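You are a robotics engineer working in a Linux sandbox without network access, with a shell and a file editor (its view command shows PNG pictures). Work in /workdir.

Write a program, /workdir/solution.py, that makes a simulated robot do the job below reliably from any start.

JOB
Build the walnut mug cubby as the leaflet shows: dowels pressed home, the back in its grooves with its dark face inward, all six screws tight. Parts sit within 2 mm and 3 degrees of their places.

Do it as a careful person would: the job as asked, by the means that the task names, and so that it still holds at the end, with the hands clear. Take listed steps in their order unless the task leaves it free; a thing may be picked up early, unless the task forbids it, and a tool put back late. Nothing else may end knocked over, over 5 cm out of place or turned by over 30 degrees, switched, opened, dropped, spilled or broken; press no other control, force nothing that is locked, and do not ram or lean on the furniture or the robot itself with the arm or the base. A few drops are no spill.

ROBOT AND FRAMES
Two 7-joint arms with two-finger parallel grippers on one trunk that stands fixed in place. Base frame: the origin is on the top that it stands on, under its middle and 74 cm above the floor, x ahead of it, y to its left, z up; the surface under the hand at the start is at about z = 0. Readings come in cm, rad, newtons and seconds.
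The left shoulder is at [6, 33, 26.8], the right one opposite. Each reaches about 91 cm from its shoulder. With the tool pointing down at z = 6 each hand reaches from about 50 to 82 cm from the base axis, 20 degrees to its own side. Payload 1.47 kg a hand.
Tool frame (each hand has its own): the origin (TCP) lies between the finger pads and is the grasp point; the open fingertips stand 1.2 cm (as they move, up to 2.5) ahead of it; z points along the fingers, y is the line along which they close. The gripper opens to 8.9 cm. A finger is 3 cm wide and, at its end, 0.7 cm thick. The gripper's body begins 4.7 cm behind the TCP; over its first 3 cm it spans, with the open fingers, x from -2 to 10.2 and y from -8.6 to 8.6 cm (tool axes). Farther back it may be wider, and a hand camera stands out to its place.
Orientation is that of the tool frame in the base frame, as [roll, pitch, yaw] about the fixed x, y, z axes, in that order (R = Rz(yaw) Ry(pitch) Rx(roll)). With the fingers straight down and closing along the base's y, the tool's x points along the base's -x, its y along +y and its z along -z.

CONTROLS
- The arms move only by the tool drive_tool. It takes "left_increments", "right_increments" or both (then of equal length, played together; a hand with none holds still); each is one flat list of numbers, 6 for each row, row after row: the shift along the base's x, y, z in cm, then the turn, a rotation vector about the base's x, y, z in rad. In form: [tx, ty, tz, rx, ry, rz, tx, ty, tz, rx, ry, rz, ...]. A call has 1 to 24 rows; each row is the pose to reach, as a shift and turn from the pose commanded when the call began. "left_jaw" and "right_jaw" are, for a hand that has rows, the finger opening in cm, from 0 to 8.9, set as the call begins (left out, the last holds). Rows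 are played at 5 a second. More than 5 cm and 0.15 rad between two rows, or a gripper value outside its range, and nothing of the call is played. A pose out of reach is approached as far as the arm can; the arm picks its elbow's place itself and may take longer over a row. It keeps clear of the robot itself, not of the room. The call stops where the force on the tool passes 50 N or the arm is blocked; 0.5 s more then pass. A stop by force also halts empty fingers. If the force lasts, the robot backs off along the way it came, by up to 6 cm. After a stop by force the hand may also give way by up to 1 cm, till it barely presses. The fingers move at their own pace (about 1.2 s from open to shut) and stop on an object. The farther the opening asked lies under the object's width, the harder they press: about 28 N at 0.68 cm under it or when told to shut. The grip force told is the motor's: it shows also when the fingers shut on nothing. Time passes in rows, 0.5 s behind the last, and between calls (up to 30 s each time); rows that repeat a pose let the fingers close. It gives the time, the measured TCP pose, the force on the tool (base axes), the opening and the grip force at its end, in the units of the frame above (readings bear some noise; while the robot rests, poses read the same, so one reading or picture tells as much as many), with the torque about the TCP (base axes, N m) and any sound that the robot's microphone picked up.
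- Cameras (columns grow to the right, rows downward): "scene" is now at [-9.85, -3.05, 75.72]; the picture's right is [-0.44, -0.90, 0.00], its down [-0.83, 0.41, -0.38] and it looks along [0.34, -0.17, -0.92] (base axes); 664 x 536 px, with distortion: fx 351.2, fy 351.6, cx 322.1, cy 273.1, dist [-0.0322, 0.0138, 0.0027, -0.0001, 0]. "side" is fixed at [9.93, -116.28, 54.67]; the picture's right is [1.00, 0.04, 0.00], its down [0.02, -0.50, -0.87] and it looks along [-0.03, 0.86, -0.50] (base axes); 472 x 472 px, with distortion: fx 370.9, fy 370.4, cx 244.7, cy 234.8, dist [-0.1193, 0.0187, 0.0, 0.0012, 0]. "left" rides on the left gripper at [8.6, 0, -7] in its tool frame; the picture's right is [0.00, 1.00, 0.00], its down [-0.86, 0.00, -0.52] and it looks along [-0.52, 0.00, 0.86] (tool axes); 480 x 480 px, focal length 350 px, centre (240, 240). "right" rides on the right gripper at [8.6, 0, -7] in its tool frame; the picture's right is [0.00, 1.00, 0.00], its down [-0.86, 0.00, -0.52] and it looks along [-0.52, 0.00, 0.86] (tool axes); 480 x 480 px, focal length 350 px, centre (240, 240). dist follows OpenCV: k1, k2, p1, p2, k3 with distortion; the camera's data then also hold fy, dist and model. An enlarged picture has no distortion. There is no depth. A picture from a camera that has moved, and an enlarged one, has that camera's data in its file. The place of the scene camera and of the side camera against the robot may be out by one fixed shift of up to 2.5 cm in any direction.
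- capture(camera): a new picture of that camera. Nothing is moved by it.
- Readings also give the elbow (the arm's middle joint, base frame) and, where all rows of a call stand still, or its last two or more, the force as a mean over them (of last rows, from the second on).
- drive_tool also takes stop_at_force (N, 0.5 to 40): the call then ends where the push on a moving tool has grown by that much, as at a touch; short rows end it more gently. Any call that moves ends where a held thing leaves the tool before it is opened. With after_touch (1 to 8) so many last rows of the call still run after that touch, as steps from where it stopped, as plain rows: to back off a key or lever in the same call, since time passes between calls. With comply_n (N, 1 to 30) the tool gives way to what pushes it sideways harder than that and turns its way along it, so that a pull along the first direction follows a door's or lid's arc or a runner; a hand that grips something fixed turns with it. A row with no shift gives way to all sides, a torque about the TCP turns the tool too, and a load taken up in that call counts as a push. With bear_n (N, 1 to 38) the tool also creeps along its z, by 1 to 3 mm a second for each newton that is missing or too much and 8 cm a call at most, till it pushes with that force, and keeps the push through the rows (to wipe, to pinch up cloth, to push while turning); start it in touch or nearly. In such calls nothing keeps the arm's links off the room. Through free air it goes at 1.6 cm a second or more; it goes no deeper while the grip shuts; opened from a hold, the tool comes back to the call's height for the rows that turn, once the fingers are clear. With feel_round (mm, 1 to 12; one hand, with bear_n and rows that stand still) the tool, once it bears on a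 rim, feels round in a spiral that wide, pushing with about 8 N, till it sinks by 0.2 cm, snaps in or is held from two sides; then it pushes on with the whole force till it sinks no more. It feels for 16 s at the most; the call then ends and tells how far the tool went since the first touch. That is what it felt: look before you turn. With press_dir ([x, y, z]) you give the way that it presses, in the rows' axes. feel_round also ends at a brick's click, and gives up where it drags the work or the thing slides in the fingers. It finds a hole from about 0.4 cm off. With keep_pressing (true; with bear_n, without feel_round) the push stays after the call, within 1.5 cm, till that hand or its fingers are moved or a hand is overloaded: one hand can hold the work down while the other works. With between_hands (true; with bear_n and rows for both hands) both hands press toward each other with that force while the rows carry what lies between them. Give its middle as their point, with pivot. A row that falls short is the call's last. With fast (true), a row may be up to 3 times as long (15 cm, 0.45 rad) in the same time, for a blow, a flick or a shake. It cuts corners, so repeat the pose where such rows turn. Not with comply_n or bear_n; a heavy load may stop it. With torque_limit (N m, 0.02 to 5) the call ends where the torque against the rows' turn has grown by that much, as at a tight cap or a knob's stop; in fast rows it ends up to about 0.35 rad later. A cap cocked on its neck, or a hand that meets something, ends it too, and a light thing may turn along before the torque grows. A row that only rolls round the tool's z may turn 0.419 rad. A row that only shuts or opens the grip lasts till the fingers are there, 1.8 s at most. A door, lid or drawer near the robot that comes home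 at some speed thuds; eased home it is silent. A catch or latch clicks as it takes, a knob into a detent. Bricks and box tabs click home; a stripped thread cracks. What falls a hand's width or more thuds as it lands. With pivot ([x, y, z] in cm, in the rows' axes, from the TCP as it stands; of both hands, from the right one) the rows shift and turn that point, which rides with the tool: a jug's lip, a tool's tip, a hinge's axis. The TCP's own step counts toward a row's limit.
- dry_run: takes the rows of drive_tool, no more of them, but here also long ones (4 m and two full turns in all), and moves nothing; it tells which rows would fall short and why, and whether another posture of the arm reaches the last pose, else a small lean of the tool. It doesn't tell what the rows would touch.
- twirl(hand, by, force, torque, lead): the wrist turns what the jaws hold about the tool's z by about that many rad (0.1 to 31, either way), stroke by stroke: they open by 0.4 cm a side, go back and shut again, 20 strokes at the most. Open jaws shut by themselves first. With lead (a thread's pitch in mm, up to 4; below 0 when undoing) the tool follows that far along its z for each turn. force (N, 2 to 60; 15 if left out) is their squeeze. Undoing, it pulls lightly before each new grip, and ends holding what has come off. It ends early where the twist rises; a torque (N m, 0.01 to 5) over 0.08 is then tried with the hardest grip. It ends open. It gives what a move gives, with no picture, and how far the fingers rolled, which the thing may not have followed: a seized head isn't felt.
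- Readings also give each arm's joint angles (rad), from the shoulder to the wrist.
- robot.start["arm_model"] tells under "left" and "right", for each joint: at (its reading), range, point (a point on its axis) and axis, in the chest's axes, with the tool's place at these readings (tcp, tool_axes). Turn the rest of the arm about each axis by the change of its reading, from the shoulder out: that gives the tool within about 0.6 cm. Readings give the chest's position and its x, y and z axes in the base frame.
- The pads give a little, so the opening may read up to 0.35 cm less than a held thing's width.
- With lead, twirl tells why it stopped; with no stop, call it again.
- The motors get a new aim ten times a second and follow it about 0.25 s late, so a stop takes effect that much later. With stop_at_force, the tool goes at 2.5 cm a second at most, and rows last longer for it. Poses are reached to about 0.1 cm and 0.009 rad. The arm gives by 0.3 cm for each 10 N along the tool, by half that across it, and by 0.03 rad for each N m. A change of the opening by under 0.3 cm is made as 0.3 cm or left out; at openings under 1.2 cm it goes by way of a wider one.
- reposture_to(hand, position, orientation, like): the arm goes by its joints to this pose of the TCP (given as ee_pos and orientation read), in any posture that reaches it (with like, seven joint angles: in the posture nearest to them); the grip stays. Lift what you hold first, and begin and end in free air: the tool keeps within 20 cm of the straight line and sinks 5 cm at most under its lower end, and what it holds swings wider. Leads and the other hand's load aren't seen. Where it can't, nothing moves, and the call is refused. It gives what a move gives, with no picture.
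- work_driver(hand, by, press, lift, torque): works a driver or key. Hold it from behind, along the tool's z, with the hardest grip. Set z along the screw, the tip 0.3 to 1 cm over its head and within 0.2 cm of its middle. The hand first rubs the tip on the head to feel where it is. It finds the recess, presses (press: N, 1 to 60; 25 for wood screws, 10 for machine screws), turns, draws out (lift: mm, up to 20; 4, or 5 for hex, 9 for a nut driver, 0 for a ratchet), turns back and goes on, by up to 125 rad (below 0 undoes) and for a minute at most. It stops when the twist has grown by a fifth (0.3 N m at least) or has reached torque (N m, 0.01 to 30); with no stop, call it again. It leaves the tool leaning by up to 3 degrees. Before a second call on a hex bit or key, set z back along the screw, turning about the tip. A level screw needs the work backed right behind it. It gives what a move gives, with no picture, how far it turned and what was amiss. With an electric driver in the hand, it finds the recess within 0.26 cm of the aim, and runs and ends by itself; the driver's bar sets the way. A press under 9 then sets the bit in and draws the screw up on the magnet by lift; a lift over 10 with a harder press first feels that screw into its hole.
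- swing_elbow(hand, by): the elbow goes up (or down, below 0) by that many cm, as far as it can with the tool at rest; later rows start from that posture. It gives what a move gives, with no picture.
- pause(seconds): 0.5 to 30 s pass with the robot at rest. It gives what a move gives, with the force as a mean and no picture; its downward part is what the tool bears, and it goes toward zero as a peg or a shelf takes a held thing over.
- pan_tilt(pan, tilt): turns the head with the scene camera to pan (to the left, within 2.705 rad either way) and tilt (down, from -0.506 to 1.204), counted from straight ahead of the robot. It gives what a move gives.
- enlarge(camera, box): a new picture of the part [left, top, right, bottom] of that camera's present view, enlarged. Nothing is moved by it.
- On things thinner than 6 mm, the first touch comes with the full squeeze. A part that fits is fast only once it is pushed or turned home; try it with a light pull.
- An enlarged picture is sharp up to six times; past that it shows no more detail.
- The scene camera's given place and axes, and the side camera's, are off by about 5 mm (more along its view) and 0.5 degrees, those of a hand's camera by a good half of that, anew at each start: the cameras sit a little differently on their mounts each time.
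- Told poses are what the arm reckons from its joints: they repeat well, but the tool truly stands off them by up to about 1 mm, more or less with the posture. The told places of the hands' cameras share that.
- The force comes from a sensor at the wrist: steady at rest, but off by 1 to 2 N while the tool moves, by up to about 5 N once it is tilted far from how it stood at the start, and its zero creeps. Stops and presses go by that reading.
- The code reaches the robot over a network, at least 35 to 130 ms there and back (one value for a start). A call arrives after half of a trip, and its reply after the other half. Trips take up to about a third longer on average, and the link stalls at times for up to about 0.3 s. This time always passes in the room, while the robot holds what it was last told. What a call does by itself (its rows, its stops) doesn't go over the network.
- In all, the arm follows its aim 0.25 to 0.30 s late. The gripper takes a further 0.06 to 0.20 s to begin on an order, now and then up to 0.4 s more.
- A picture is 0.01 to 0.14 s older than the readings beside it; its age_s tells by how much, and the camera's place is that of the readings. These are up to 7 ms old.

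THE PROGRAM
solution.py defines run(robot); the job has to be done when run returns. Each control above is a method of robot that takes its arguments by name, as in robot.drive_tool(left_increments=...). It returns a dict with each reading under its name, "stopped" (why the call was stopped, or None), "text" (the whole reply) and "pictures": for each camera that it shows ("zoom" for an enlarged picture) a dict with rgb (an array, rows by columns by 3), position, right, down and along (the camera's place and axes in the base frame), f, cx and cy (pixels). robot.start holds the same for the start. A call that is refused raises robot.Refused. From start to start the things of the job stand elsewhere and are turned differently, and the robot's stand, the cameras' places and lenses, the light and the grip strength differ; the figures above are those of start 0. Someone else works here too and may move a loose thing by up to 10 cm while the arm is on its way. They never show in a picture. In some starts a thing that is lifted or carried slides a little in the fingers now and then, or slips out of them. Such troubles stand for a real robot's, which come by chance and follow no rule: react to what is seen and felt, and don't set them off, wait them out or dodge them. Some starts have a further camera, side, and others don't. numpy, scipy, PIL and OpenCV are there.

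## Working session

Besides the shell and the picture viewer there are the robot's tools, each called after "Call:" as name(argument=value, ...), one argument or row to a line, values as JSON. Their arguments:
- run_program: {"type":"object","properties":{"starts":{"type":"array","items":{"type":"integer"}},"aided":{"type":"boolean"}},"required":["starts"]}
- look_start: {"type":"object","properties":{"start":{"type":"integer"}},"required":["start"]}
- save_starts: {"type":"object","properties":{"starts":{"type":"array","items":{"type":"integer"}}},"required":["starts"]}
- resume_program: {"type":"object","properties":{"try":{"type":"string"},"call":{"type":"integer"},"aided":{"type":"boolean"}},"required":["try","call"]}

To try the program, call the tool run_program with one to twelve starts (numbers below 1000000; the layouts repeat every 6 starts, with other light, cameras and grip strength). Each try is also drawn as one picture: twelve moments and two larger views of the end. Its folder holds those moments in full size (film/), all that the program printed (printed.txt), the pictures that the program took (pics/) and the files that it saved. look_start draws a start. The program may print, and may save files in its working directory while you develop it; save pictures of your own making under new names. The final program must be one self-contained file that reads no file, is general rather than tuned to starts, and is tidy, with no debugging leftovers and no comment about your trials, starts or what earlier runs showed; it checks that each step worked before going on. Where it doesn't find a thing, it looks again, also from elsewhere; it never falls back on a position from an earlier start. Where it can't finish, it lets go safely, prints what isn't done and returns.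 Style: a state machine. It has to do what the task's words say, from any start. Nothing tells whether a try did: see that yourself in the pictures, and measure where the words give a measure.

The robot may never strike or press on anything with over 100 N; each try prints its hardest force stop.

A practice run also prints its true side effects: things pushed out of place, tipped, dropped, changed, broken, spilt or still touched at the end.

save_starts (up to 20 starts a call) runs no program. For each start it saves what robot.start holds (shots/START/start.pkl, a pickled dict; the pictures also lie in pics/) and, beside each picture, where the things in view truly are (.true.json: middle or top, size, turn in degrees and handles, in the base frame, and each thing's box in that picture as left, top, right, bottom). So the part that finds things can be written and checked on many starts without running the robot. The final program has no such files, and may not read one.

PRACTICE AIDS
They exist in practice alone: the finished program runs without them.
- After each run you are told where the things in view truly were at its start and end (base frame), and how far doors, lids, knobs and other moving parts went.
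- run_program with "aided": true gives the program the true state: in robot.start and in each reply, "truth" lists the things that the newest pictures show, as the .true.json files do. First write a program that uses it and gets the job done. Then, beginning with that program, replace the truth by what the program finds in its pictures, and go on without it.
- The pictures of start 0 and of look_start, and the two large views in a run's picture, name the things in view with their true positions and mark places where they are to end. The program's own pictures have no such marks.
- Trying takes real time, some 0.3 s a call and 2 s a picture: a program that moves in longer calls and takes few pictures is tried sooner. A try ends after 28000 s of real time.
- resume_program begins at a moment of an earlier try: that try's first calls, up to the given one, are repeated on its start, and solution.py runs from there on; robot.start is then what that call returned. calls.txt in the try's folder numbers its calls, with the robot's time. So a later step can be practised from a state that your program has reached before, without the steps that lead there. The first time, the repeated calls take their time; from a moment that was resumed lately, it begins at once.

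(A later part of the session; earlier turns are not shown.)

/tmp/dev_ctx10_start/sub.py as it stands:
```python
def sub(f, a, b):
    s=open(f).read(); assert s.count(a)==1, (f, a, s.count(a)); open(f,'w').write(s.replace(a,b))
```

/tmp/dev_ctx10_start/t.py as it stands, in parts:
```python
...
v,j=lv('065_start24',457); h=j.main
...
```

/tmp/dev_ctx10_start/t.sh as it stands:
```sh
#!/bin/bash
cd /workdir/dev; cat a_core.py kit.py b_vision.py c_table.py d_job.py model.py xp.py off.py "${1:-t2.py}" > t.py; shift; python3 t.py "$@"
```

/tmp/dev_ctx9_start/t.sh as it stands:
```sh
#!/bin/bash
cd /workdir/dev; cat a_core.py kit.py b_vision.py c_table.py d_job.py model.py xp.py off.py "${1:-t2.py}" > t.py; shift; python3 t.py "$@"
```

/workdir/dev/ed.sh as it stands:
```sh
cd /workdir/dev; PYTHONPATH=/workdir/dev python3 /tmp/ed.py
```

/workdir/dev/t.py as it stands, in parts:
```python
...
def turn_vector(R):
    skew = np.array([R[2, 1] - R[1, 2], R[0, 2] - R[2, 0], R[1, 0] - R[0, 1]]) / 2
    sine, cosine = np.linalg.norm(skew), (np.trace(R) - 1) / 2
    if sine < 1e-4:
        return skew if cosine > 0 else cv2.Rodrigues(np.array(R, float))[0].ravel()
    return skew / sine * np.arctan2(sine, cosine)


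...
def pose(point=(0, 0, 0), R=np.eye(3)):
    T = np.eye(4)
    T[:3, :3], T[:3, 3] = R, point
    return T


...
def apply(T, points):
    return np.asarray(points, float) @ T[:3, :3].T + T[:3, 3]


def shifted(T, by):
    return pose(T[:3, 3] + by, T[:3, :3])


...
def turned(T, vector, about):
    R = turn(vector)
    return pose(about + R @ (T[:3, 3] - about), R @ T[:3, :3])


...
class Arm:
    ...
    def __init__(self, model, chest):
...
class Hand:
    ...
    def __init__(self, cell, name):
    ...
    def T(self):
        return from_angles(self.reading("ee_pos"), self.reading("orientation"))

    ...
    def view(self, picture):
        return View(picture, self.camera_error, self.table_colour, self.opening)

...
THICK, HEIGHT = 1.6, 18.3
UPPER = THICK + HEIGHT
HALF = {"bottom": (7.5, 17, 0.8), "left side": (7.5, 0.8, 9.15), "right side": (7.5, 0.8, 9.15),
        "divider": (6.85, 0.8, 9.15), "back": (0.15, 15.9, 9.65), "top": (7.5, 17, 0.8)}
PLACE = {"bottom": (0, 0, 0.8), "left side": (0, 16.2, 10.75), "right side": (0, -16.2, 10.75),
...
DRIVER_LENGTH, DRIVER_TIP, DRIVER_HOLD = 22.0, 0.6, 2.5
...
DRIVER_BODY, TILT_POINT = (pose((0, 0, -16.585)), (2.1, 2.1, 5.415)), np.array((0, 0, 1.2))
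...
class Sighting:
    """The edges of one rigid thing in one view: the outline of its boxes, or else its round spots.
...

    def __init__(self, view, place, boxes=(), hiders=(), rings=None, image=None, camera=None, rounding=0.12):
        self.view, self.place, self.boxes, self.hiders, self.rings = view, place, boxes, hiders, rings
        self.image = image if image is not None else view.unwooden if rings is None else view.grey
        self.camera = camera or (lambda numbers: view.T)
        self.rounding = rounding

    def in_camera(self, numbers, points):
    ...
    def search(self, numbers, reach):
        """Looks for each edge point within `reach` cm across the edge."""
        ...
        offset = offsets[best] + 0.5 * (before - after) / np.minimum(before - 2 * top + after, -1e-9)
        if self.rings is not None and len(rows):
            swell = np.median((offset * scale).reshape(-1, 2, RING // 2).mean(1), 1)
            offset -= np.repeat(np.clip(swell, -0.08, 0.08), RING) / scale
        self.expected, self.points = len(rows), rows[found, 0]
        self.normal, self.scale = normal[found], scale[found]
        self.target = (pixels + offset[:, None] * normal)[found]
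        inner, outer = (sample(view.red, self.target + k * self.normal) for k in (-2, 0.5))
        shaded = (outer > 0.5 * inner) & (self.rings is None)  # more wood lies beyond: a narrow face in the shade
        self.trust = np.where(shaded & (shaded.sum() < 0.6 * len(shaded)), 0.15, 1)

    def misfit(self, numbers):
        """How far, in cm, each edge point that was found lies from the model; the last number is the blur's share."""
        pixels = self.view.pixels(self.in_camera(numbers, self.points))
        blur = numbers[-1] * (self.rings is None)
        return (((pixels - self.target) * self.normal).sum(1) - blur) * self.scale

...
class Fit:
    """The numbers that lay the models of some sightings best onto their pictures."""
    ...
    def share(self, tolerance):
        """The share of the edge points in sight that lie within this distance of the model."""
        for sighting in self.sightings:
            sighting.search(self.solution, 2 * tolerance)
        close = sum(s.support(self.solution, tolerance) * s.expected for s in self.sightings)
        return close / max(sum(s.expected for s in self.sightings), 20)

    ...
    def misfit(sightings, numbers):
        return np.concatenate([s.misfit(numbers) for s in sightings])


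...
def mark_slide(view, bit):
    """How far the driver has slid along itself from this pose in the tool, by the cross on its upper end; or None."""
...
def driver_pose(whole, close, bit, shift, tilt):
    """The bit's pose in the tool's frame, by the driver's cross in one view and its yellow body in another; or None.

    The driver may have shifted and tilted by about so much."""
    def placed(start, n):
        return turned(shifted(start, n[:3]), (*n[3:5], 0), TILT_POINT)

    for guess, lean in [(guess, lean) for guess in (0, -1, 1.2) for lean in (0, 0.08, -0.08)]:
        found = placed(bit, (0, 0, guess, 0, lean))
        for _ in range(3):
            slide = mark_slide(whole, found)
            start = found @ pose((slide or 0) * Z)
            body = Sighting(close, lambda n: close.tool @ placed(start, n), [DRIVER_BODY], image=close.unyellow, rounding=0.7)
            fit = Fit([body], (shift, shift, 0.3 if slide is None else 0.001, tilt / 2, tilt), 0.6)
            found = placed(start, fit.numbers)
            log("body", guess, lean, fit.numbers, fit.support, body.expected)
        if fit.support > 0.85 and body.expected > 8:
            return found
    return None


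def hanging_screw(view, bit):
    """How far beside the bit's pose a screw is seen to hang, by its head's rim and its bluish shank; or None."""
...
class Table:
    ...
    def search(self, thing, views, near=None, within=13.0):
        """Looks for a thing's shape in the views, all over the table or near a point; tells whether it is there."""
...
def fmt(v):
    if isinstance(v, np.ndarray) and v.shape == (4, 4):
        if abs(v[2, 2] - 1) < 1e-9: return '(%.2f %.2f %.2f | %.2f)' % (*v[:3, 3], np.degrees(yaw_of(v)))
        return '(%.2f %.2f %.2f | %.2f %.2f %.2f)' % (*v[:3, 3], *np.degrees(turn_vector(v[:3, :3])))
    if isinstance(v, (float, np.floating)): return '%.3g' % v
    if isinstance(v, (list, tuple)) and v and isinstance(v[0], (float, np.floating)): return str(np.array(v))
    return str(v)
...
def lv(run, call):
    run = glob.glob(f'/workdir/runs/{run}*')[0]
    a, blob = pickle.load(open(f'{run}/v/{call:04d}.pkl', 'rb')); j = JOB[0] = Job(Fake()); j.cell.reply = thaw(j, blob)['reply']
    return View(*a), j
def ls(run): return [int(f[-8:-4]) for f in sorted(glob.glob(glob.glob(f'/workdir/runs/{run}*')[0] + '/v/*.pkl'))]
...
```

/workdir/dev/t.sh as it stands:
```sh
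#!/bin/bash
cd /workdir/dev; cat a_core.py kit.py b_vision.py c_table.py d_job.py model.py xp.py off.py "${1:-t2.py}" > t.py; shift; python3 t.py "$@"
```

```bash
cd /workdir/dev; cat > /tmp/ed.py <<'EOF'
from sub import sub
sub('b_vision.py','''            body = Sighting(close, lambda n: close.tool @ placed(start, n), [DRIVER_BODY], image=close.unyellow, rounding=0.7)
            fit = Fit([body], (shift, shift, 0.3 if slide is None else 0.001, tilt / 2, tilt), 0.6)
''','''            body = Sighting(close, lambda n: close.tool @ placed(start, n) @ np.diag((1, 1 + n[5], 1, 1)), [DRIVER_BODY],
                            image=close.unyellow, rounding=0.7)
            fit = Fit([body], (shift, shift, 0.3 if slide is None else 0.001, tilt / 2, tilt, 0.02), 0.6)
''')
sub('b_vision.py','''    The driver may have shifted and tilted by about so much."""''','''    The driver may have shifted and tilted by about so much; how wide its rounded body looks depends on the light."""''')
EOF
./ed.sh; cat > t2.py <<'EOF'
import re
LAST=[0]
def log(*a):
    if a[0]=='body': LAST[0]=(a[3][5],a[4])
for f in sorted(glob.glob('/workdir/runs/067*/log.txt'))[int(sys.argv[1])::2]:
    run=f.split('/')[3]; cs=ls(run); L=open(f).read().split('\n'); st=''; calls=[]
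    for l in L:
        if 'STATE' in l: st=l.split()[3]
        m=re.match(r'\[(\d+) \d+\] body',l)
        if m and (not calls or calls[-1][0]!=int(m.group(1))): calls.append((int(m.group(1)),st))
    old={int(m.group(1)):np.array(m.group(2).split(),float) for l in L for m in [re.match(r'\[(\d+) \d+\] bit at .*\) \[(.*)\] True',l)] if m}
    N=[];O=[];W=[];d=None;g=0
    for c,st in calls:
        k=cs.index(c); w,_=lv(run,cs[k-1]); v,j=lv(run,c)
        if st=='fetch_driver':
            s=pose((j.main.T[2,3]-DRIVER_TIP)*Z); d=driver_pose(w,v,s,.2,.002); e=(s-d)[2,3]*Z; g+=1; W.append(LAST[0]); continue
        n=driver_pose(w,v,d,.001,.03); W.append(LAST[0])
        if n is None: print('  none',c); continue
        d=n
        if k+1<len(cs) and cs[k+1] in old:
            z,_=lv(run,cs[k+1]); o=hanging_screw(z,shifted(d,e))
            if o is not None: N.append((g,*(o+e))); O.append((g,*old[cs[k+1]]))
    N=np.array(N);O=np.array(O);W=np.array(W)
    for g in set(N[:,0]):
        a,b=N[N[:,0]==g,1:],O[O[:,0]==g,1:]; print(run[-2:],len(a),'old',b.mean(0).round(2),b.std(0)[:2].round(2),'new',a.mean(0).round(2),a.std(0)[:2].round(2),'w',W[:,0].min().round(3),W[:,0].max().round(3),W[:,1].min())
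EOF
./t.sh t2.py 0 > /tmp/o0 & (sleep 3; cd /workdir/dev; OMP_NUM_THREADS=1 python3 t.py 1 > /tmp/o1); wait; cat /tmp/o0 /tmp/o1
```

```text
39 12 old [ 0.02 -0.01  0.08] [0.05 0.01] new [ 0.03 -0.01  0.09] [0.04 0.01] w -0.004 0.005 1.0
41 12 old [ 0.   -0.01  0.07] [0.04 0.02] new [ 0.01 -0.    0.07] [0.04 0.01] w -0.002 0.007 1.0
43 12 old [-0.   -0.01  0.09] [0.04 0.02] new [ 0.03 -0.01  0.09] [0.03 0.01] w -0.004 0.004 1.0
45 13 old [ 0.03 -0.03  0.05] [0.02 0.01] new [ 0.03 -0.03  0.06] [0.02 0.01] w -0.003 -0.0 1.0
47 12 old [ 0.09 -0.09  0.  ] [0.05 0.01] new [ 0.08 -0.08  0.  ] [0.01 0.01] w -0.005 0.002 0.96875
49 12 old [ 0.01 -0.12  0.02] [0.04 0.03] new [ 0.02 -0.12  0.02] [0.04 0.02] w -0.007 0.006 1.0
  none 923
  none 930
  none 976
  none 1072
  none 1079
40 10 old [ 0.03 -0.08  0.05] [0.06 0.02] new [ 0.04 -0.07  0.05] [0.05 0.02] w -0.007 0.005 0.39473684210526316
40 1 old [0.1 0.1 0.1] [0. 0.] new [0.1  0.07 0.11] [0. 0.] w -0.007 0.005 0.39473684210526316
42 12 old [ 0.01 -0.07  0.03] [0.14 0.03] new [ 0.04 -0.05  0.05] [0.08 0.02] w -0.008 0.007 1.0
44 13 old [ 0.06  0.07 -0.09] [0.04 0.01] new [ 0.04  0.07 -0.09] [0.03 0.01] w -0.003 0.007 1.0
  none 850
  none 907
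  none 983
46 12 old [ 0.02 -0.1   0.03] [0.07 0.01] new [ 0.01 -0.1   0.03] [0.05 0.02] w -0.002 0.007 0.375
48 11 old [0.1  0.01 0.09] [0.03 0.02] new [0.08 0.   0.09] [0.02 0.01] w -0.008 0.0 1.0
48 4 old [ 0.14 -0.01  0.06] [0.06 0.01] new [ 0.11 -0.02  0.06] [0.02 0.01] w -0.008 0.0 1.0
50 12 old [-0.04 -0.03  0.04] [0.08 0.01] new [-0.03 -0.03  0.02] [0.04 0.01] w -0.003 0.005 1.0
```

```bash
cd /workdir/dev; cat > t2.py <<'EOF'
def log(*a): pass
for run,c in (('067_start40',923),('067_start46',850),('067_start39',0)):
    cs=ls(run); c=c or cs[-14]; w,_=lv(run,cs[cs.index(c)-1]); v,j=lv(run,c)
    start=j.driver@pose(mark_slide(w,j.driver)*Z)
    body = Sighting(v, lambda n: v.tool @ turned(shifted(start, n[:3]), (*n[3:5], 0), TILT_POINT)@np.diag((1,1+n[5],1,1)), [DRIVER_BODY], image=v.unyellow, rounding=0.7)
    for r in (.6,.3,.15):
        body.search(np.zeros(7),r); end=np.abs(body.normal[:,1])>.9
        print(c,r,body.misfit(np.zeros(7))[end].round(2),body.trust[end],body.target[end][:,1].round(0))
    fit = Fit([body], (.001,.001,.001,.015,.03,.02), 0.6); print(fit.solution.round(3),body.misfit(fit.solution).round(2))
EOF
./t.sh t2.py
```

```text
923 0.6 [0.04 0.04 0.04 0.05 0.05 0.04 0.04 0.04] [0.15 0.15 0.15 0.15 0.15 0.15 0.15 0.15] [211. 211. 211. 211. 211. 211. 211. 211.]
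923 0.3 [0.04 0.04 0.04 0.05 0.05 0.04 0.04 0.04] [0.15 0.15 0.15 0.15 0.15 0.15 0.15 0.15] [211. 211. 211. 211. 211. 211. 211. 211.]
923 0.15 [0.04 0.04 0.04 0.05 0.05 0.04 0.04 0.04] [0.15 0.15 0.15 0.15 0.15 0.15 0.15 0.15] [211. 211. 211. 211. 211. 211. 211. 211.]
[ 0.     0.    -0.     0.     0.004  0.001 -0.003] [ 0.07  0.07  0.07  0.08  0.08  0.07  0.07  0.07 -0.01 -0.01 -0.01 -0.    0.    0.    0.01  0.01  0.01  0.02  0.02  0.02  0.02  0.03  0.03  0.01  0.01  0.01  0.01  0.    0.    0.    0.    0.   -0.
 -0.   -0.   -0.   -0.01 -0.01]
850 0.6 [0.01 0.01 0.01 0.01 0.01 0.   0.01 0.01] [0.15 0.15 0.15 0.15 0.15 0.15 0.15 0.15] [219. 219. 220. 220. 220. 220. 220. 220.]
850 0.3 [0.01 0.01 0.01 0.01 0.01 0.   0.01 0.01] [0.15 0.15 0.15 0.15 0.15 0.15 0.15 0.15] [219. 219. 220. 220. 220. 220. 220. 220.]
850 0.15 [0.01 0.01 0.01 0.01 0.01 0.   0.01 0.01] [0.15 0.15 0.15 0.15 0.15 0.15 0.15 0.15] [219. 219. 220. 220. 220. 220. 220. 220.]
[ 0.     0.    -0.    -0.002  0.005  0.003 -0.004] [ 0.04  0.03  0.03  0.04  0.04  0.03  0.03  0.03 -0.02 -0.01 -0.01 -0.01 -0.01 -0.   -0.    0.    0.    0.01  0.01  0.01  0.02  0.01  0.01  0.01  0.01  0.01  0.    0.    0.   -0.   -0.   -0.01 -0.01
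 -0.01]
1060 0.6 [ 0.    0.   -0.    0.01  0.01 -0.    0.    0.  ] [1. 1. 1. 1. 1. 1. 1. 1.] [194. 193. 193. 194. 194. 193. 194. 194.]
1060 0.3 [ 0.    0.   -0.    0.01  0.01 -0.    0.    0.  ] [1. 1. 1. 1. 1. 1. 1. 1.] [194. 193. 193. 194. 194. 193. 194. 194.]
1060 0.15 [ 0.    0.   -0.    0.01  0.01 -0.    0.    0.  ] [1. 1. 1. 1. 1. 1. 1. 1.] [194. 193. 193. 194. 194. 193. 194. 194.]
[ 0.     0.     0.    -0.    -0.001  0.002 -0.007] [ 0.   -0.   -0.01  0.    0.   -0.    0.    0.   -0.01 -0.02 -0.01 -0.02  0.    0.    0.    0.   -0.   -0.   -0.   -0.   -0.   -0.   -0.    0.01  0.01  0.01  0.01  0.01  0.    0.    0.    0.    0.
  0.   -0.    0.    0.  ]
```

```bash
cd /workdir/dev; cat > /tmp/ed.py <<'EOF'
from sub import sub
sub('b_vision.py','''    def __init__(self, view, place, boxes=(), hiders=(), rings=None, image=None, camera=None, rounding=0.12):
        self.view, self.place, self.boxes, self.hiders, self.rings = view, place, boxes, hiders, rings
        self.image = image if image is not None else view.unwooden if rings is None else view.grey
        self.camera = camera or (lambda numbers: view.T)
        self.rounding = rounding
''','''    def __init__(self, view, place, boxes=(), hiders=(), rings=None, image=None, camera=None, rounding=BOARD_ROUNDING):
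        self.view, self.place, self.boxes, self.hiders, self.rings = view, place, boxes, hiders, rings
        self.image = image if image is not None else view.unwooden if rings is None else view.grey
        self.camera = camera or (lambda numbers: view.T)
        self.rounding, self.wooden = rounding, rings is None and rounding == BOARD_ROUNDING
''')
sub('b_vision.py','(outer > 0.5 * inner) & (self.rings is None)','(outer > 0.5 * inner) & self.wooden')
sub('b_vision.py','image=close.unyellow, rounding=0.7)','image=close.unyellow, rounding=DRIVER_ROUNDING)')
sub('kit.py','''UPPER = THICK + HEIGHT
''','''UPPER = THICK + HEIGHT
BOARD_ROUNDING, DRIVER_ROUNDING = 0.12, 0.7
''')
sub('b_vision.py','if fit.support > 0.85 and body.expected > 8:','if fit.share(0.08) > 0.85:')
EOF
./ed.sh; cat > t2.py <<'EOF'
import re
LAST=[0]
def log(*a):
    if a[0]=='body': LAST[0]=(a[3][5],a[4],a[1],a[2])
for f in sorted(glob.glob('/workdir/runs/067*/log.txt'))[int(sys.argv[1])::2]:
    run=f.split('/')[3]; cs=ls(run); L=open(f).read().split('\n'); st=''; calls=[]
    for l in L:
        if 'STATE' in l: st=l.split()[3]
        m=re.match(r'\[(\d+) \d+\] body',l)
        if m and (not calls or calls[-1][0]!=int(m.group(1))): calls.append((int(m.group(1)),st))
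    N=[];W=[];d=None;g=0;ZS=[]
    for c,st in calls:
        k=cs.index(c); w,_=lv(run,cs[k-1]); v,j=lv(run,c)
        if st=='fetch_driver':
            s=pose((j.main.T[2,3]-DRIVER_TIP)*Z); d=driver_pose(w,v,s,.2,.002); e=(s-d)[2,3]*Z; g+=1; W.append(LAST[0]); continue
        n=driver_pose(w,v,d,.001,.03); W.append(LAST[0])
        if n is None: print('  none',c); continue
        d=n; ZS.append((d[2,3]+e[2],np.degrees(turn_vector(d[:3,:3])[1])))
        if k+1<len(cs) and cs[k+1]==c+2:
            z,_=lv(run,cs[k+1]); o=hanging_screw(z,shifted(d,e))
            if o is not None: N.append((g,*(o+e)))
    N=np.array(N);W=np.array(W);ZS=np.array(ZS)
    for g in set(N[:,0]):
        a=N[N[:,0]==g,1:]; print(run[-2:],len(a),'new',a.mean(0).round(2),a.std(0)[:2].round(2),'w',W[:,0].min().round(3),W[:,0].max().round(3),W[:,1].min().round(2),np.abs(W[:,2:]).max(0),'z,tilt',ZS.min(0).round(2),ZS.max(0).round(2))
EOF
./t.sh t2.py 0 > /tmp/o0 & (sleep 3; cd /workdir/dev; OMP_NUM_THREADS=1 python3 t.py 1 > /tmp/o1); wait; cat /tmp/o0 /tmp/o1; cd ../runs;  grep -h "holstered\|spot" 067_start50/log.txt | tail -8 | cut -c1-120; grep "sunk [0-9]" 067*/log.txt | awk '$5<0.5' | cut -c1-100
```

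```text
39 12 new [ 0.03 -0.01  0.09] [0.04 0.02] w -0.004 0.005 1.0 [0. 0.] z,tilt [19.32 -2.64] [19.43 -0.05]
41 12 new [ 0.02 -0.02  0.08] [0.04 0.01] w -0.002 0.006 1.0 [0. 0.] z,tilt [19.35 -1.75] [19.47  0.02]
43 12 new [ 0.04 -0.02  0.1 ] [0.03 0.01] w -0.003 0.004 1.0 [0. 0.] z,tilt [19.96 -2.76] [20.4  -0.23]
45 13 new [ 0.03 -0.03  0.06] [0.01 0.01] w -0.003 -0.0 1.0 [0. 0.] z,tilt [19.39 -1.1 ] [19.47  0.01]
47 12 new [ 0.08 -0.08  0.  ] [0.02 0.01] w -0.003 0.002 0.97 [0. 0.] z,tilt [19.32 -2.38] [19.54 -0.  ]
49 12 new [ 0.01 -0.11  0.02] [0.04 0.02] w -0.004 0.006 1.0 [0. 0.] z,tilt [19.37 -2.04] [19.47  0.08]
40 10 new [ 0.03 -0.07  0.05] [0.04 0.01] w -0.007 0.004 1.0 [0. 0.] z,tilt [19.43 -2.81] [21.48  0.02]
40 1 new [0.09 0.08 0.11] [0. 0.] w -0.007 0.004 1.0 [0. 0.] z,tilt [19.43 -2.81] [21.48  0.02]
42 12 new [ 0.04 -0.05  0.05] [0.08 0.02] w -0.007 0.006 1.0 [0. 0.] z,tilt [19.41 -1.9 ] [19.52  0.02]
44 13 new [ 0.06  0.06 -0.09] [0.04 0.01] w -0.001 0.007 1.0 [0. 0.] z,tilt [19.25 -2.11] [19.47  0.04]
46 12 new [ 0.01 -0.09  0.03] [0.04 0.02] w -0.001 0.008 1.0 [0. 0.] z,tilt [19.31 -1.95] [19.52  0.03]
48 11 new [0.09 0.   0.09] [0.02 0.02] w -0.008 0.0 1.0 [0. 0.] z,tilt [19.34 -2.87] [19.53  0.06]
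48 4 new [ 0.11 -0.02  0.06] [0.02 0.  ] w -0.008 0.0 1.0 [0. 0.] z,tilt [19.34 -2.87] [19.53  0.06]
50 12 new [-0.03 -0.03  0.02] [0.04 0.02] w -0.002 0.005 1.0 [0. 0.] z,tilt [19.27 -1.1 ] [19.41  0.51]
[1075 2111] spot [0. 0.] 0 16
[1075 2111] spot [-0.038  0.038] 0 16
[1091 2127] spot [0.207 0.064] 0.938 16
[1093 2130] holstered [0.006 0.017 5.468] [-1.7 -0.1 -2.6]
[1111 2146] spot [0.216 0.036] 0.812 16
[1113 2149] holstered [-0.082 -0.052  5.426] [-1.9 -0.4 -3.8]
[1132 2166] spot [0.179 0.075] 0.938 16
[1134 2172] holstered [-0.064  0.023  0.06 ] [-1.4  0.  -2.6]
067_start44/log.txt:[918 1664] sunk 2.3 0.169 [-0.3 -0.5 -1.7]
067_start45/log.txt:[1015 2068] sunk 1.3 0.189 [ 0.2 -0.1 -2.2]
067_start48/log.txt:[844 1544] sunk 1.3 0.25 [ 0.5 -0.2 -2. ]
067_start48/log.txt:[902 1683] sunk 2.3 0.248 [ 0.5 -0.3 -1.8]
067_start48/log.txt:[915 1697] sunk 2.3 0.239 [ 0.4 -0.1 -2.1]
```

```bash
cd /workdir/dev; cat > t2.py <<'EOF'
import re
def log(*a): pass
E=[]
for f in sorted(glob.glob('/workdir/runs/067*/log.txt')):
    run=f.split('/')[3]; L=open(f).read().split('\n'); last=None
    for l in L:
        m=re.match(r'\[(\d+) \d+\] hanging',l)
        if m: last=int(m.group(1))
        m=re.match(r'\[(\d+) \d+\] sunk [0-9.]+ (\S+)',l)
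        if m:
            v,j=lv(run,last); h=j.main; tip=j.tip+3.25*Z
            e=(apply(v.tool,tip)-apply(h.aim,tip))@h.aim[:3,:3]; e2=(apply(h.T,tip)-apply(v.tool,tip))@h.aim[:3,:3]
            E.append((*e[:2],*e2[:2],float(m.group(2))))
            if E[-1][-1]<.5: print(run,last,np.round(E[-1],2),j.hole)
E=np.array(E); print(np.percentile(E,[0,10,50,90,100],axis=0).round(2))
for c in ls('067_start50')[-16:]:
    v,j=lv('067_start50',c)
    if j.driver is not None: h=j.main; print(c,((apply(v.tool,j.tip)-apply(h.aim,j.tip))).round(2),fmt(j.driver),j.bit_error.round(2),apply(v.tool,j.tip).round(2))
print(fmt(j.place['block']@j.holster))
EOF
./t.sh t2.py
```

```text
067_start44 916 [-0.08 -0.06  0.06  0.06  0.17] (3.5, 16.2, 21.500000000000004)
067_start45 1013 [ 0.06  0.11 -0.06 -0.05  0.19] (3.5, -16.2, 21.500000000000004)
067_start48 842 [ 0.1   0.08 -0.03 -0.05  0.25] (-4.8, 16.2, 21.500000000000004)
067_start48 900 [ 0.12  0.11 -0.04 -0.03  0.25] (3.5, 16.2, 21.500000000000004)
067_start48 912 [ 0.03  0.06 -0.07 -0.05  0.24] (3.5, 16.2, 21.500000000000004)
[[-0.17 -0.15 -0.14 -0.14  0.17]
 [-0.08 -0.08 -0.09 -0.07  0.72]
 [ 0.01  0.02 -0.02 -0.01  1.28]
 [ 0.09  0.1   0.06  0.06  1.89]
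 [ 0.15  0.16  0.09  0.1   1.95]]
1091 [ 0.19 -0.02 -0.05] (-0.29 0.00 19.28 | -0.06 -1.07 -0.00) [-0.13 -0.01  0.03] [ 31.12 -19.38  10.95]
1098 [ 0.21 -0.15 -0.03] (-0.29 0.00 19.28 | -0.06 -1.07 -0.00) [-0.13 -0.01  0.03] [ 30.89 -19.53  20.97]
1100 [ 0.2  -0.15 -0.03] (-0.29 0.00 19.28 | -0.06 -1.07 -0.00) [-0.13 -0.01  0.03] [ 30.88 -19.53  20.97]
1102 [ 0.2  -0.15 -0.03] (-0.29 0.00 19.28 | -0.06 -1.07 -0.00) [-0.13 -0.01  0.03] [ 30.88 -19.53  20.97]
1104 [ 0.2  -0.15 -0.03] (-0.26 0.00 19.27 | -0.06 -0.99 -0.00) [-0.13 -0.01  0.03] [ 30.91 -19.53  20.98]
1107 [ 0.29 -0.12 -0.01] (-0.26 0.00 19.27 | -0.06 -0.99 -0.00) [-0.13 -0.01  0.03] [ 31.28 -19.47  10.99]
1109 [ 0.3  -0.12 -0.01] (-0.26 0.00 19.27 | -0.06 -0.99 -0.00) [-0.13 -0.01  0.03] [ 31.28 -19.47  10.99]
1111 [ 0.29 -0.12 -0.01] (-0.27 0.01 19.27 | -0.08 -1.01 -0.00) [-0.13 -0.01  0.03] [ 31.27 -19.47  10.99]
1119 [ 0.1  -0.09  0.02] (-0.27 0.01 19.27 | -0.08 -1.01 -0.00) [-0.13 -0.01  0.03] [ 30.84 -19.46  21.02]
1121 [ 0.1  -0.09  0.01] (-0.27 0.01 19.27 | -0.08 -1.01 -0.00) [-0.13 -0.01  0.03] [ 30.83 -19.46  21.01]
1123 [ 0.1  -0.09  0.01] (-0.27 0.01 19.27 | -0.08 -1.01 -0.00) [-0.13 -0.01  0.03] [ 30.83 -19.46  21.01]
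1125 [ 0.1  -0.09  0.01] (-0.26 -0.00 19.28 | -0.05 -0.96 -0.00) [-0.13 -0.01  0.03] [ 30.85 -19.44  21.01]
1128 [ 0.05 -0.03 -0.02] (-0.26 -0.00 19.28 | -0.05 -0.96 -0.00) [-0.13 -0.01  0.03] [ 31.04 -19.4   10.98]
1130 [ 0.04 -0.03 -0.03] (-0.26 -0.00 19.28 | -0.05 -0.96 -0.00) [-0.13 -0.01  0.03] [ 31.03 -19.4   10.97]
1132 [ 0.04 -0.03 -0.03] (-0.27 0.00 19.28 | -0.05 -1.00 -0.00) [-0.13 -0.01  0.03] [ 31.02 -19.4   10.97]
(30.99 -19.37 0.00 | 0.33)
```

```bash
cd /workdir/dev; ls; wc -l *.py; grep -n "def \|^class " d_job.py
```

```text
a_core.py
b_vision.py
brief.sh
c_table.py
d_job.py
dry.py
dry.sh
e1.py
ed.sh
hop.py
hop.sh
kit.py
last.sh
lastv.py
mk.sh
model.py
mont.py
off.py
old
sub.py
t.py
t.sh
t2.py
t3.py
t4.py
up.txt
xp.py
   596 a_core.py
   378 b_vision.py
   236 c_table.py
   768 d_job.py
   109 dry.py
    24 e1.py
     6 hop.py
    64 kit.py
     4 lastv.py
     1 model.py
     9 mont.py
    58 off.py
     2 sub.py
  2198 t.py
    19 t2.py
    11 t3.py
    13 t4.py
    78 xp.py
  4574 total
5:class Job(Table):
10:    def __init__(self, robot):
19:    def again(self):
22:    def enter(self, state):
29:    def next_step(self):
44:    def survey(self):
73:    def square_up(self):
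103:    def calibrate(self):
110:        def camera(k):
122:    def sort_pins(self):
137:    def press_home(self, spot, R, force, sway=None):
160:    def upright_at(self, point):
165:    def height_at(self, point, force, start=1.5):
179:    def fetch_dowel(self):
196:    def set_dowel(self):
222:    def press_dowel(self):
234:    def fetch_board(self):
253:    def lift_board(self):
261:    def meeting(self, x, y, heading):
267:    def hand_over(self, giver, meetings, grip):
298:    def pass_foot(self):
302:    def pass_head(self):
306:    def set_upright(self):
315:        def sink(x, y):
341:    def sticks(self, hanging):
349:    def press_upright(self):
362:    def measure_back(self, reach=0.8):
368:    def back_at(self, lead, x, y, z, tilt):
374:    def start_back(self):
400:    def lower_back(self):
416:    def seat_back(self):
428:    def pass_top(self):
439:    def turn_top(self):
445:    def top_at(self, x, y, z):
448:    def measure_top(self):
452:    def way_out(self, T):
456:    def top_way(self, grip):
462:    def lay_top(self):
496:    def leave_top(self):
504:    def push_flush(self, point, direction):
519:    def true_top(self):
536:    def fetch_driver(self):
562:    def lift_driver(self):
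569:    def bit(self):
574:    def tip(self):
577:    def carry_driver(self, screw_on):
583:    def see_driver(self, expected, shift, tilt):
587:    def look_at_bit(self, *points):
601:    def bit_over(self, thing, point, above, headings=None, roll=0.0):
609:    def bit_to(self, T, above):
612:    def work_driver(self, **options):
620:    def fetch_screw(self):
642:    def drive_screw(self):
659:    def screw_dropped(self):
663:    def check_screw(self):
688:    def return_driver(self):
714:    def finish(self):
719:    def recover(self, state, trouble):
732:    def set_down(self, hand):
747:    def give_up(self):
760:def run(robot):
```

```bash
cd /workdir/dev; sed -n 480,800p d_job.py
```

```text
            T = turned(hand.aim, (twist - off[5]) * Z, apply(self.place["cubby"], PLACE["top"]))
            hand.touch(shifted(T, axes @ (goal - off[0], -off[1], 0)), 11, 0.1)
            off = self.measure_top()
            if off[2] < 0.3 and abs(off[4]) < 0.011:
                break
        else:
            raise Trouble("the top's groove doesn't go over the back")
        for _ in range(4):
            if abs(off[1]) < 0.05:
                break
            hand.drive([shifted(hand.aim, axes @ (0, -off[1], 0))] * 3)
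            off = self.measure_top()
        hand.release(3.2)
        self.add_part("top")
        return self.leave_top

    def leave_top(self):
        hand = self.far
        if not self.again:
            for T, pace in zip(self.way_out(hand.aim), (0.8, 3, 3)):
                hand.line(T, pace)
        self.park(hand)
        return self.true_top

    def push_flush(self, point, direction):
        """Pushes the top with the side of the shut fingers until these also meet the upright under it."""
        hand, T = self.main, self.place["cubby"]
        direction = T[:3, :3] @ direction
        options = [aimed(apply(T, point) - 1.55 * direction, -Z, s * direction) for s in (-1, 1)]
        ways = [[shifted(flush, 6 * Z - 2 * direction), shifted(flush, -2 * direction), shifted(flush, 0.5 * direction)]
                for flush in options]
        above, beside, beyond = ways[hand.choose(ways)]
        hand.jaw(0)
        hand.travel(above, beside, beyond)
        if not hand.touch(beside, 5):
            hand.touch(beyond, 5, 0.1)
        hand.line(beside, 1.0)
        hand.line(above)

    def true_top(self):
        """Checks that the top lies flush and down on the uprights, and nudges it where it doesn't."""
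        self.main.jaw(WIDE_OPEN)
        if self.again:
            self.find("cubby")
        x, y, yaw = self.measure_laid_top()
        pushes = [((7.5 * np.sign(off), end, TOP), -np.sign(off) * X)
                  for end in (16.2, -16.2) for off in [x - yaw * end] if abs(off) > 0.16 + 0.02 * self.tries]
        pushes += [((0, 17 * np.sign(y), TOP), -np.sign(y) * Y)] * bool(abs(y) > 0.1 + 0.02 * self.tries)
        for point, direction in pushes:
            self.push_flush(point, direction)
        if pushes or self.height_at((4.5, 0, TOP), 12) > 0.12:
            return self.true_top
        return self.next_step()

    # the screws

    def fetch_driver(self):
        """Takes the driver from above, along the way it leans in its hole."""
        hand = self.main
        self.find("block")
        hand.jaw(6.5)
        self.find_driver()
        T = self.place["driver"]
        if self.holster is None:
            self.holster = inverse(self.place["block"]) @ T
        top, foot = apply(T, DRIVER_TOP * Z), apply(self.place["block"] @ self.holster, BLOCK_TOP / 2 * Z)
        grip = aimed(top, foot - top, T[:3, 0]) @ pose(DRIVER_HOLD * Z)
        hand.travel(drawn_back(grip, 8), grip, shifted(grip, 21 * Z))
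        hand.touch(grip, 6)
        if hand.T[2, 3] < grip[2, 3] + 0.5 and hand.grasp(4.2):
            standing = pose((hand.T[2, 3] - DRIVER_TIP) * Z)
            self.driver = self.see_driver(standing, 0.2, 0.002)
            if self.driver is not None:
                self.bit_error = (standing - self.driver)[2, 3] * Z
                log("bit at", self.driver, self.bit_error)
                del self.place["driver"], self.cell.boxes["driver"]
                self.carry_driver(False)
                return self.lift_driver
        hand.jaw(6.5)
        hand.rise(8)
        raise Trouble("the fingers don't get the driver")

    def lift_driver(self):
        hand = self.main
        for height, pace in ((12, 1.0), (21, 3.0)):
            hand.rise(max(height - apply(hand.T, self.tip)[2], 0), pace)
        return self.next_step()

    @property
    def bit(self):
        """The pose of the driver's bit in the tool's frame."""
        return shifted(self.driver, self.bit_error)

    @property
    def tip(self):
        return self.bit[:3, 3]

    def carry_driver(self, screw_on):
        hand, self.screw_on = self.main, screw_on
        hand.carry(self.driver @ DRIVER_BODY[0], DRIVER_BODY[1])
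        balls = ((9, 2.5), (6, 1), (4, 1), (2, 1), (0.5 - SCREW * screw_on, 0.5))
        hand.load = np.r_[hand.load, [(*apply(self.bit, -back * Z), radius) for back, radius in balls]]

    def see_driver(self, expected, shift, tilt):
        waist = apply(self.main.T @ expected, [(2.1, -2.1, -12.5), (2.1, 2.1, -12.5)])
        return driver_pose(self.main.look(), self.main.look(waist), expected, shift, tilt)

    def look_at_bit(self, *points):
        """Sees how the driver has slid or tilted in the fingers, and whether a screw hangs on it; gives a close view."""
        driver = self.see_driver(self.driver, 0.001, 0.03)
        if driver is None:
            raise Trouble("the driver isn't seen in the hand")
        self.driver = driver
        view = self.main.look([*apply(self.main.T @ self.bit, [-5 * Z, 0 * Z]), *points], 2.2)
        offset = hanging_screw(view, self.bit)
        if offset is not None:
            self.bit_error = self.bit_error + offset
        log("bit at", self.driver, self.bit_error, offset is not None)
        self.carry_driver(offset is not None)
        return view

    def bit_over(self, thing, point, above, headings=None, roll=0.0):
        """Takes the bit over a point of a thing; gives the pose that the bit is to have there, and a view of both."""
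        bit = self.bit
        options = [flat(*point[:2], heading, point[2]) @ aimed((0, 0, 0), -Z, X) @ inverse(bit)
                   for heading in headings or self.outward(thing, point, 8)]
        T, _ = self.approach(thing, options, above, roll)
        return T @ bit, self.look_at_bit(apply(self.place[thing], point))

    def bit_to(self, T, above):
        self.main.line(shifted(T, above * Z) @ inverse(self.bit))

    def work_driver(self, **options):
        """Lets the driver work, notes how and where it ended and draws it straight up."""
        hand = self.main
        self.stalled = bool(self.cell.call("work_driver", hand=hand.name, **options)["stopped"])
        hand.aim = self.worked = hand.T
        log("worked", self.cell.reply["stopped"], "bit at", apply(hand.T, self.tip), "yaw", yaw_of(hand.T), hand.q)
        hand.rise(5, 1.0)

    def fetch_screw(self):
        """Draws a screw out of the stand on the bit's magnet; a driver that has shifted much is first gripped anew."""
        slide, tilt = self.tip[2] + DRIVER_HOLD - DRIVER_LENGTH, np.linalg.norm(turn_vector(self.bit[:3, :3]))
        if not -0.4 < slide < 1.3 or tilt > 0.045:
            return self.return_driver
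        self.screws.insert(0, self.screws.pop())
        head = (*self.screws[0], SCREW_HEAD)
        T, view = self.bit_over("stand", head, 3.5 + SCREW * self.again, roll=SEEKING_TURN)
        if self.screw_on:
            self.screws.append(self.screws.pop(0))
            return self.drive_screw
        offset = screw_head(view, apply(self.place["stand"], head))
        if offset is None:
            raise Trouble("the screw isn't seen in the stand")
        self.bit_to(shifted(T, offset) @ pose((0, 0, 0.18, -0.18)[self.tries % 4] * X), 0.55)
        self.work_driver(by=1.0, press=6, lift=20)
        self.look_at_bit()
        if self.screw_on or not self.stalled:
            self.carry_driver(True)
            return self.drive_screw
        return self.return_driver if self.tries == 3 else self.fetch_screw

    def drive_screw(self):
        """Feels the hanging screw into its hole and drives it home."""
        hand = self.main
        T, _ = self.bit_over("cubby", np.add(self.hole, (0, 0, SCREW - RECESS)), 4)
        if not self.screw_on:
            return self.screw_dropped()
        mouth = T @ pose((0, 0, 0.2, -0.2)[self.tries % 4] * X)
        self.bit_to(mouth, 0.5)
        sink, lift = ((1.3, 4), (2.3, 4), (0.8, 15))[len(self.filled) % 3]
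        hand.touch(shifted(mouth, -sink * Z) @ inverse(self.bit), 4, 0.12)
        log("sunk", sink, mouth[2, 3] - apply(hand.T, self.tip)[2], hand.force)
        if apply(hand.T, self.tip)[2] > mouth[2, 3] - 0.55:
            hand.rise(4, 0.5)
            raise Trouble("the screw doesn't find its hole")
        self.work_driver(by=60.0, press=25, lift=lift)
        return self.check_screw

    def screw_dropped(self):
        print("A screw is missing from the bit.")
        return self.fetch_screw

    def check_screw(self):
        """A screw is tight when the driver came to a stand with it and its head lies flush in the top."""
        hole = apply(self.place["cubby"], self.hole)
        view = self.look_at_bit(hole)
        if self.screw_on:
            return self.drive_screw
        ended, height = apply(self.worked, self.tip)[2] - TOP, head_height(view, hole)
        log("head", height, "ended", ended, (hole - apply(self.worked, self.tip)) @ self.worked[:3, :3])
        home = self.stalled and ended < 0.3
        if not home or height is None or height > 0.4:
            T, view = self.bit_over("cubby", self.hole, 8)
            height = head_height(view, T[:3, 3])
            log("head again", height)
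            if height is None:
                return self.screw_dropped()
            if not home or height > 0.4:
                self.bit_to(T, height + 1)
                self.main.touch(shifted(T, -RECESS * Z) @ inverse(self.bit), 4, 0.15)
                self.main.rise(0.7)
                self.work_driver(by=60.0, press=30, lift=4)
                return self.check_screw
        del self.screws[0]
        self.filled.append(self.hole)
        return self.next_step()

    def return_driver(self):
        """Stands the driver in its hole in the block."""
        hand, hole = self.main, np.r_[self.holster[:2, 3], BLOCK_TOP]
        T, view = self.bit_over("block", hole, 14, [yaw_of(self.holster)])
        if self.screw_on:
            return self.drive_screw
        self.bit_to(T, 4)
        view = self.look_at_bit(T[:3, 3])
        off = spot_offset(view, T[:3, 3], BLOCK_HOLE, view.grey)
        T = T if off is None else shifted(T, off)
        self.bit_to(T, 1)
        home = shifted(T, (DRIVER_TIP - BLOCK_TOP) * Z) @ inverse(self.bit)
        hand.touch(shifted(home, -0.4 * Z), 6, 0.4)
        log("holstered", hand.T[:3, 3] - home[:3, 3], hand.force)
        if hand.T[2, 3] > home[2, 3] + 1:
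            hand.rise(14)
            raise Trouble("the driver doesn't go into its hole")
        hand.release(6.5)
        self.driver = None
        self.note("driver", flat(*T[:2, 3], yaw_of(T)))
        hand.rise(9)
        self.find_driver()
        return self.next_step()

    # the end

    def finish(self):
        self.main.jaw(WIDE_OPEN)
        self.park(self.main)
        print("The cubby is built.")

    def recover(self, state, trouble):
        """Gives the state to go on with after a step did not work out."""
        print(f"{state.__name__}: {trouble}")
        log("TROUBLE", state.__name__, trouble, self.cell.reply["stopped"])
        if state == self.give_up:
            return None
        if isinstance(trouble, Astray):
            self.pending = state
            return self.square_up
        if state == self.square_up and self.again:  # the bottom is worked on where it lies
            return self.pending
        return self.give_up if isinstance(trouble, Lost) else state

    def set_down(self, hand):
        """Lays what a hand holds on a free part of the table."""
        ends, ways = sorted(self.place[thing][1, 3] for thing in ("rack", "block")), []
        for pitch in rad((35, 60, 90)):
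            for spot in [(x, y, 0) for y in np.linspace(*ends, 7) for x in (20, 34, 48)]:
                away = unit(spot - hand.base)
                T = aimed(spot, np.cos(pitch) * away - np.sin(pitch) * Z, np.cross(Z, away))
                T = shifted(T, (hand.load[:, 3] - apply(T, hand.load[:, :3])[:, 2]).max() * Z)
                ways.append([shifted(T, 2 * Z), T, drawn_back(T, 7)])
        above, low, out = ways[hand.choose(ways)]
        hand.travel(above, low, out)
        hand.touch(shifted(low, -Z), 4)
        hand.release(WIDE_OPEN)
        hand.line(out)

    def give_up(self):
        """Puts down what the hands hold, takes them clear and tells what is left to do."""
        for hand in self.cell.hands:
            steps = [self.return_driver] * bool(hand.held and self.driver is not None)
            for step in steps + [lambda: hand.held and self.set_down(hand), lambda: self.park(hand)]:
                try:
                    step()
                except (Trouble, self.cell.robot.Refused) as trouble:
                    print(f"While letting go: {trouble}")
        counts = [sum(hole not in self.filled for hole in holes) for holes in (sum(HOLES.values(), []), SCREW_HOLES)]
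        print(f"Not done: {counts[0]} dowels, {counts[1]} screws, parts {[part for part in PLACE if part not in self.built]}")


def run(robot):
    job = Job(robot)
    state = job.survey
    while state:
        state = job.enter(state)
        try:
            state = state()
        except (Trouble, robot.Refused) as trouble:
            state = job.recover(state, trouble)
```

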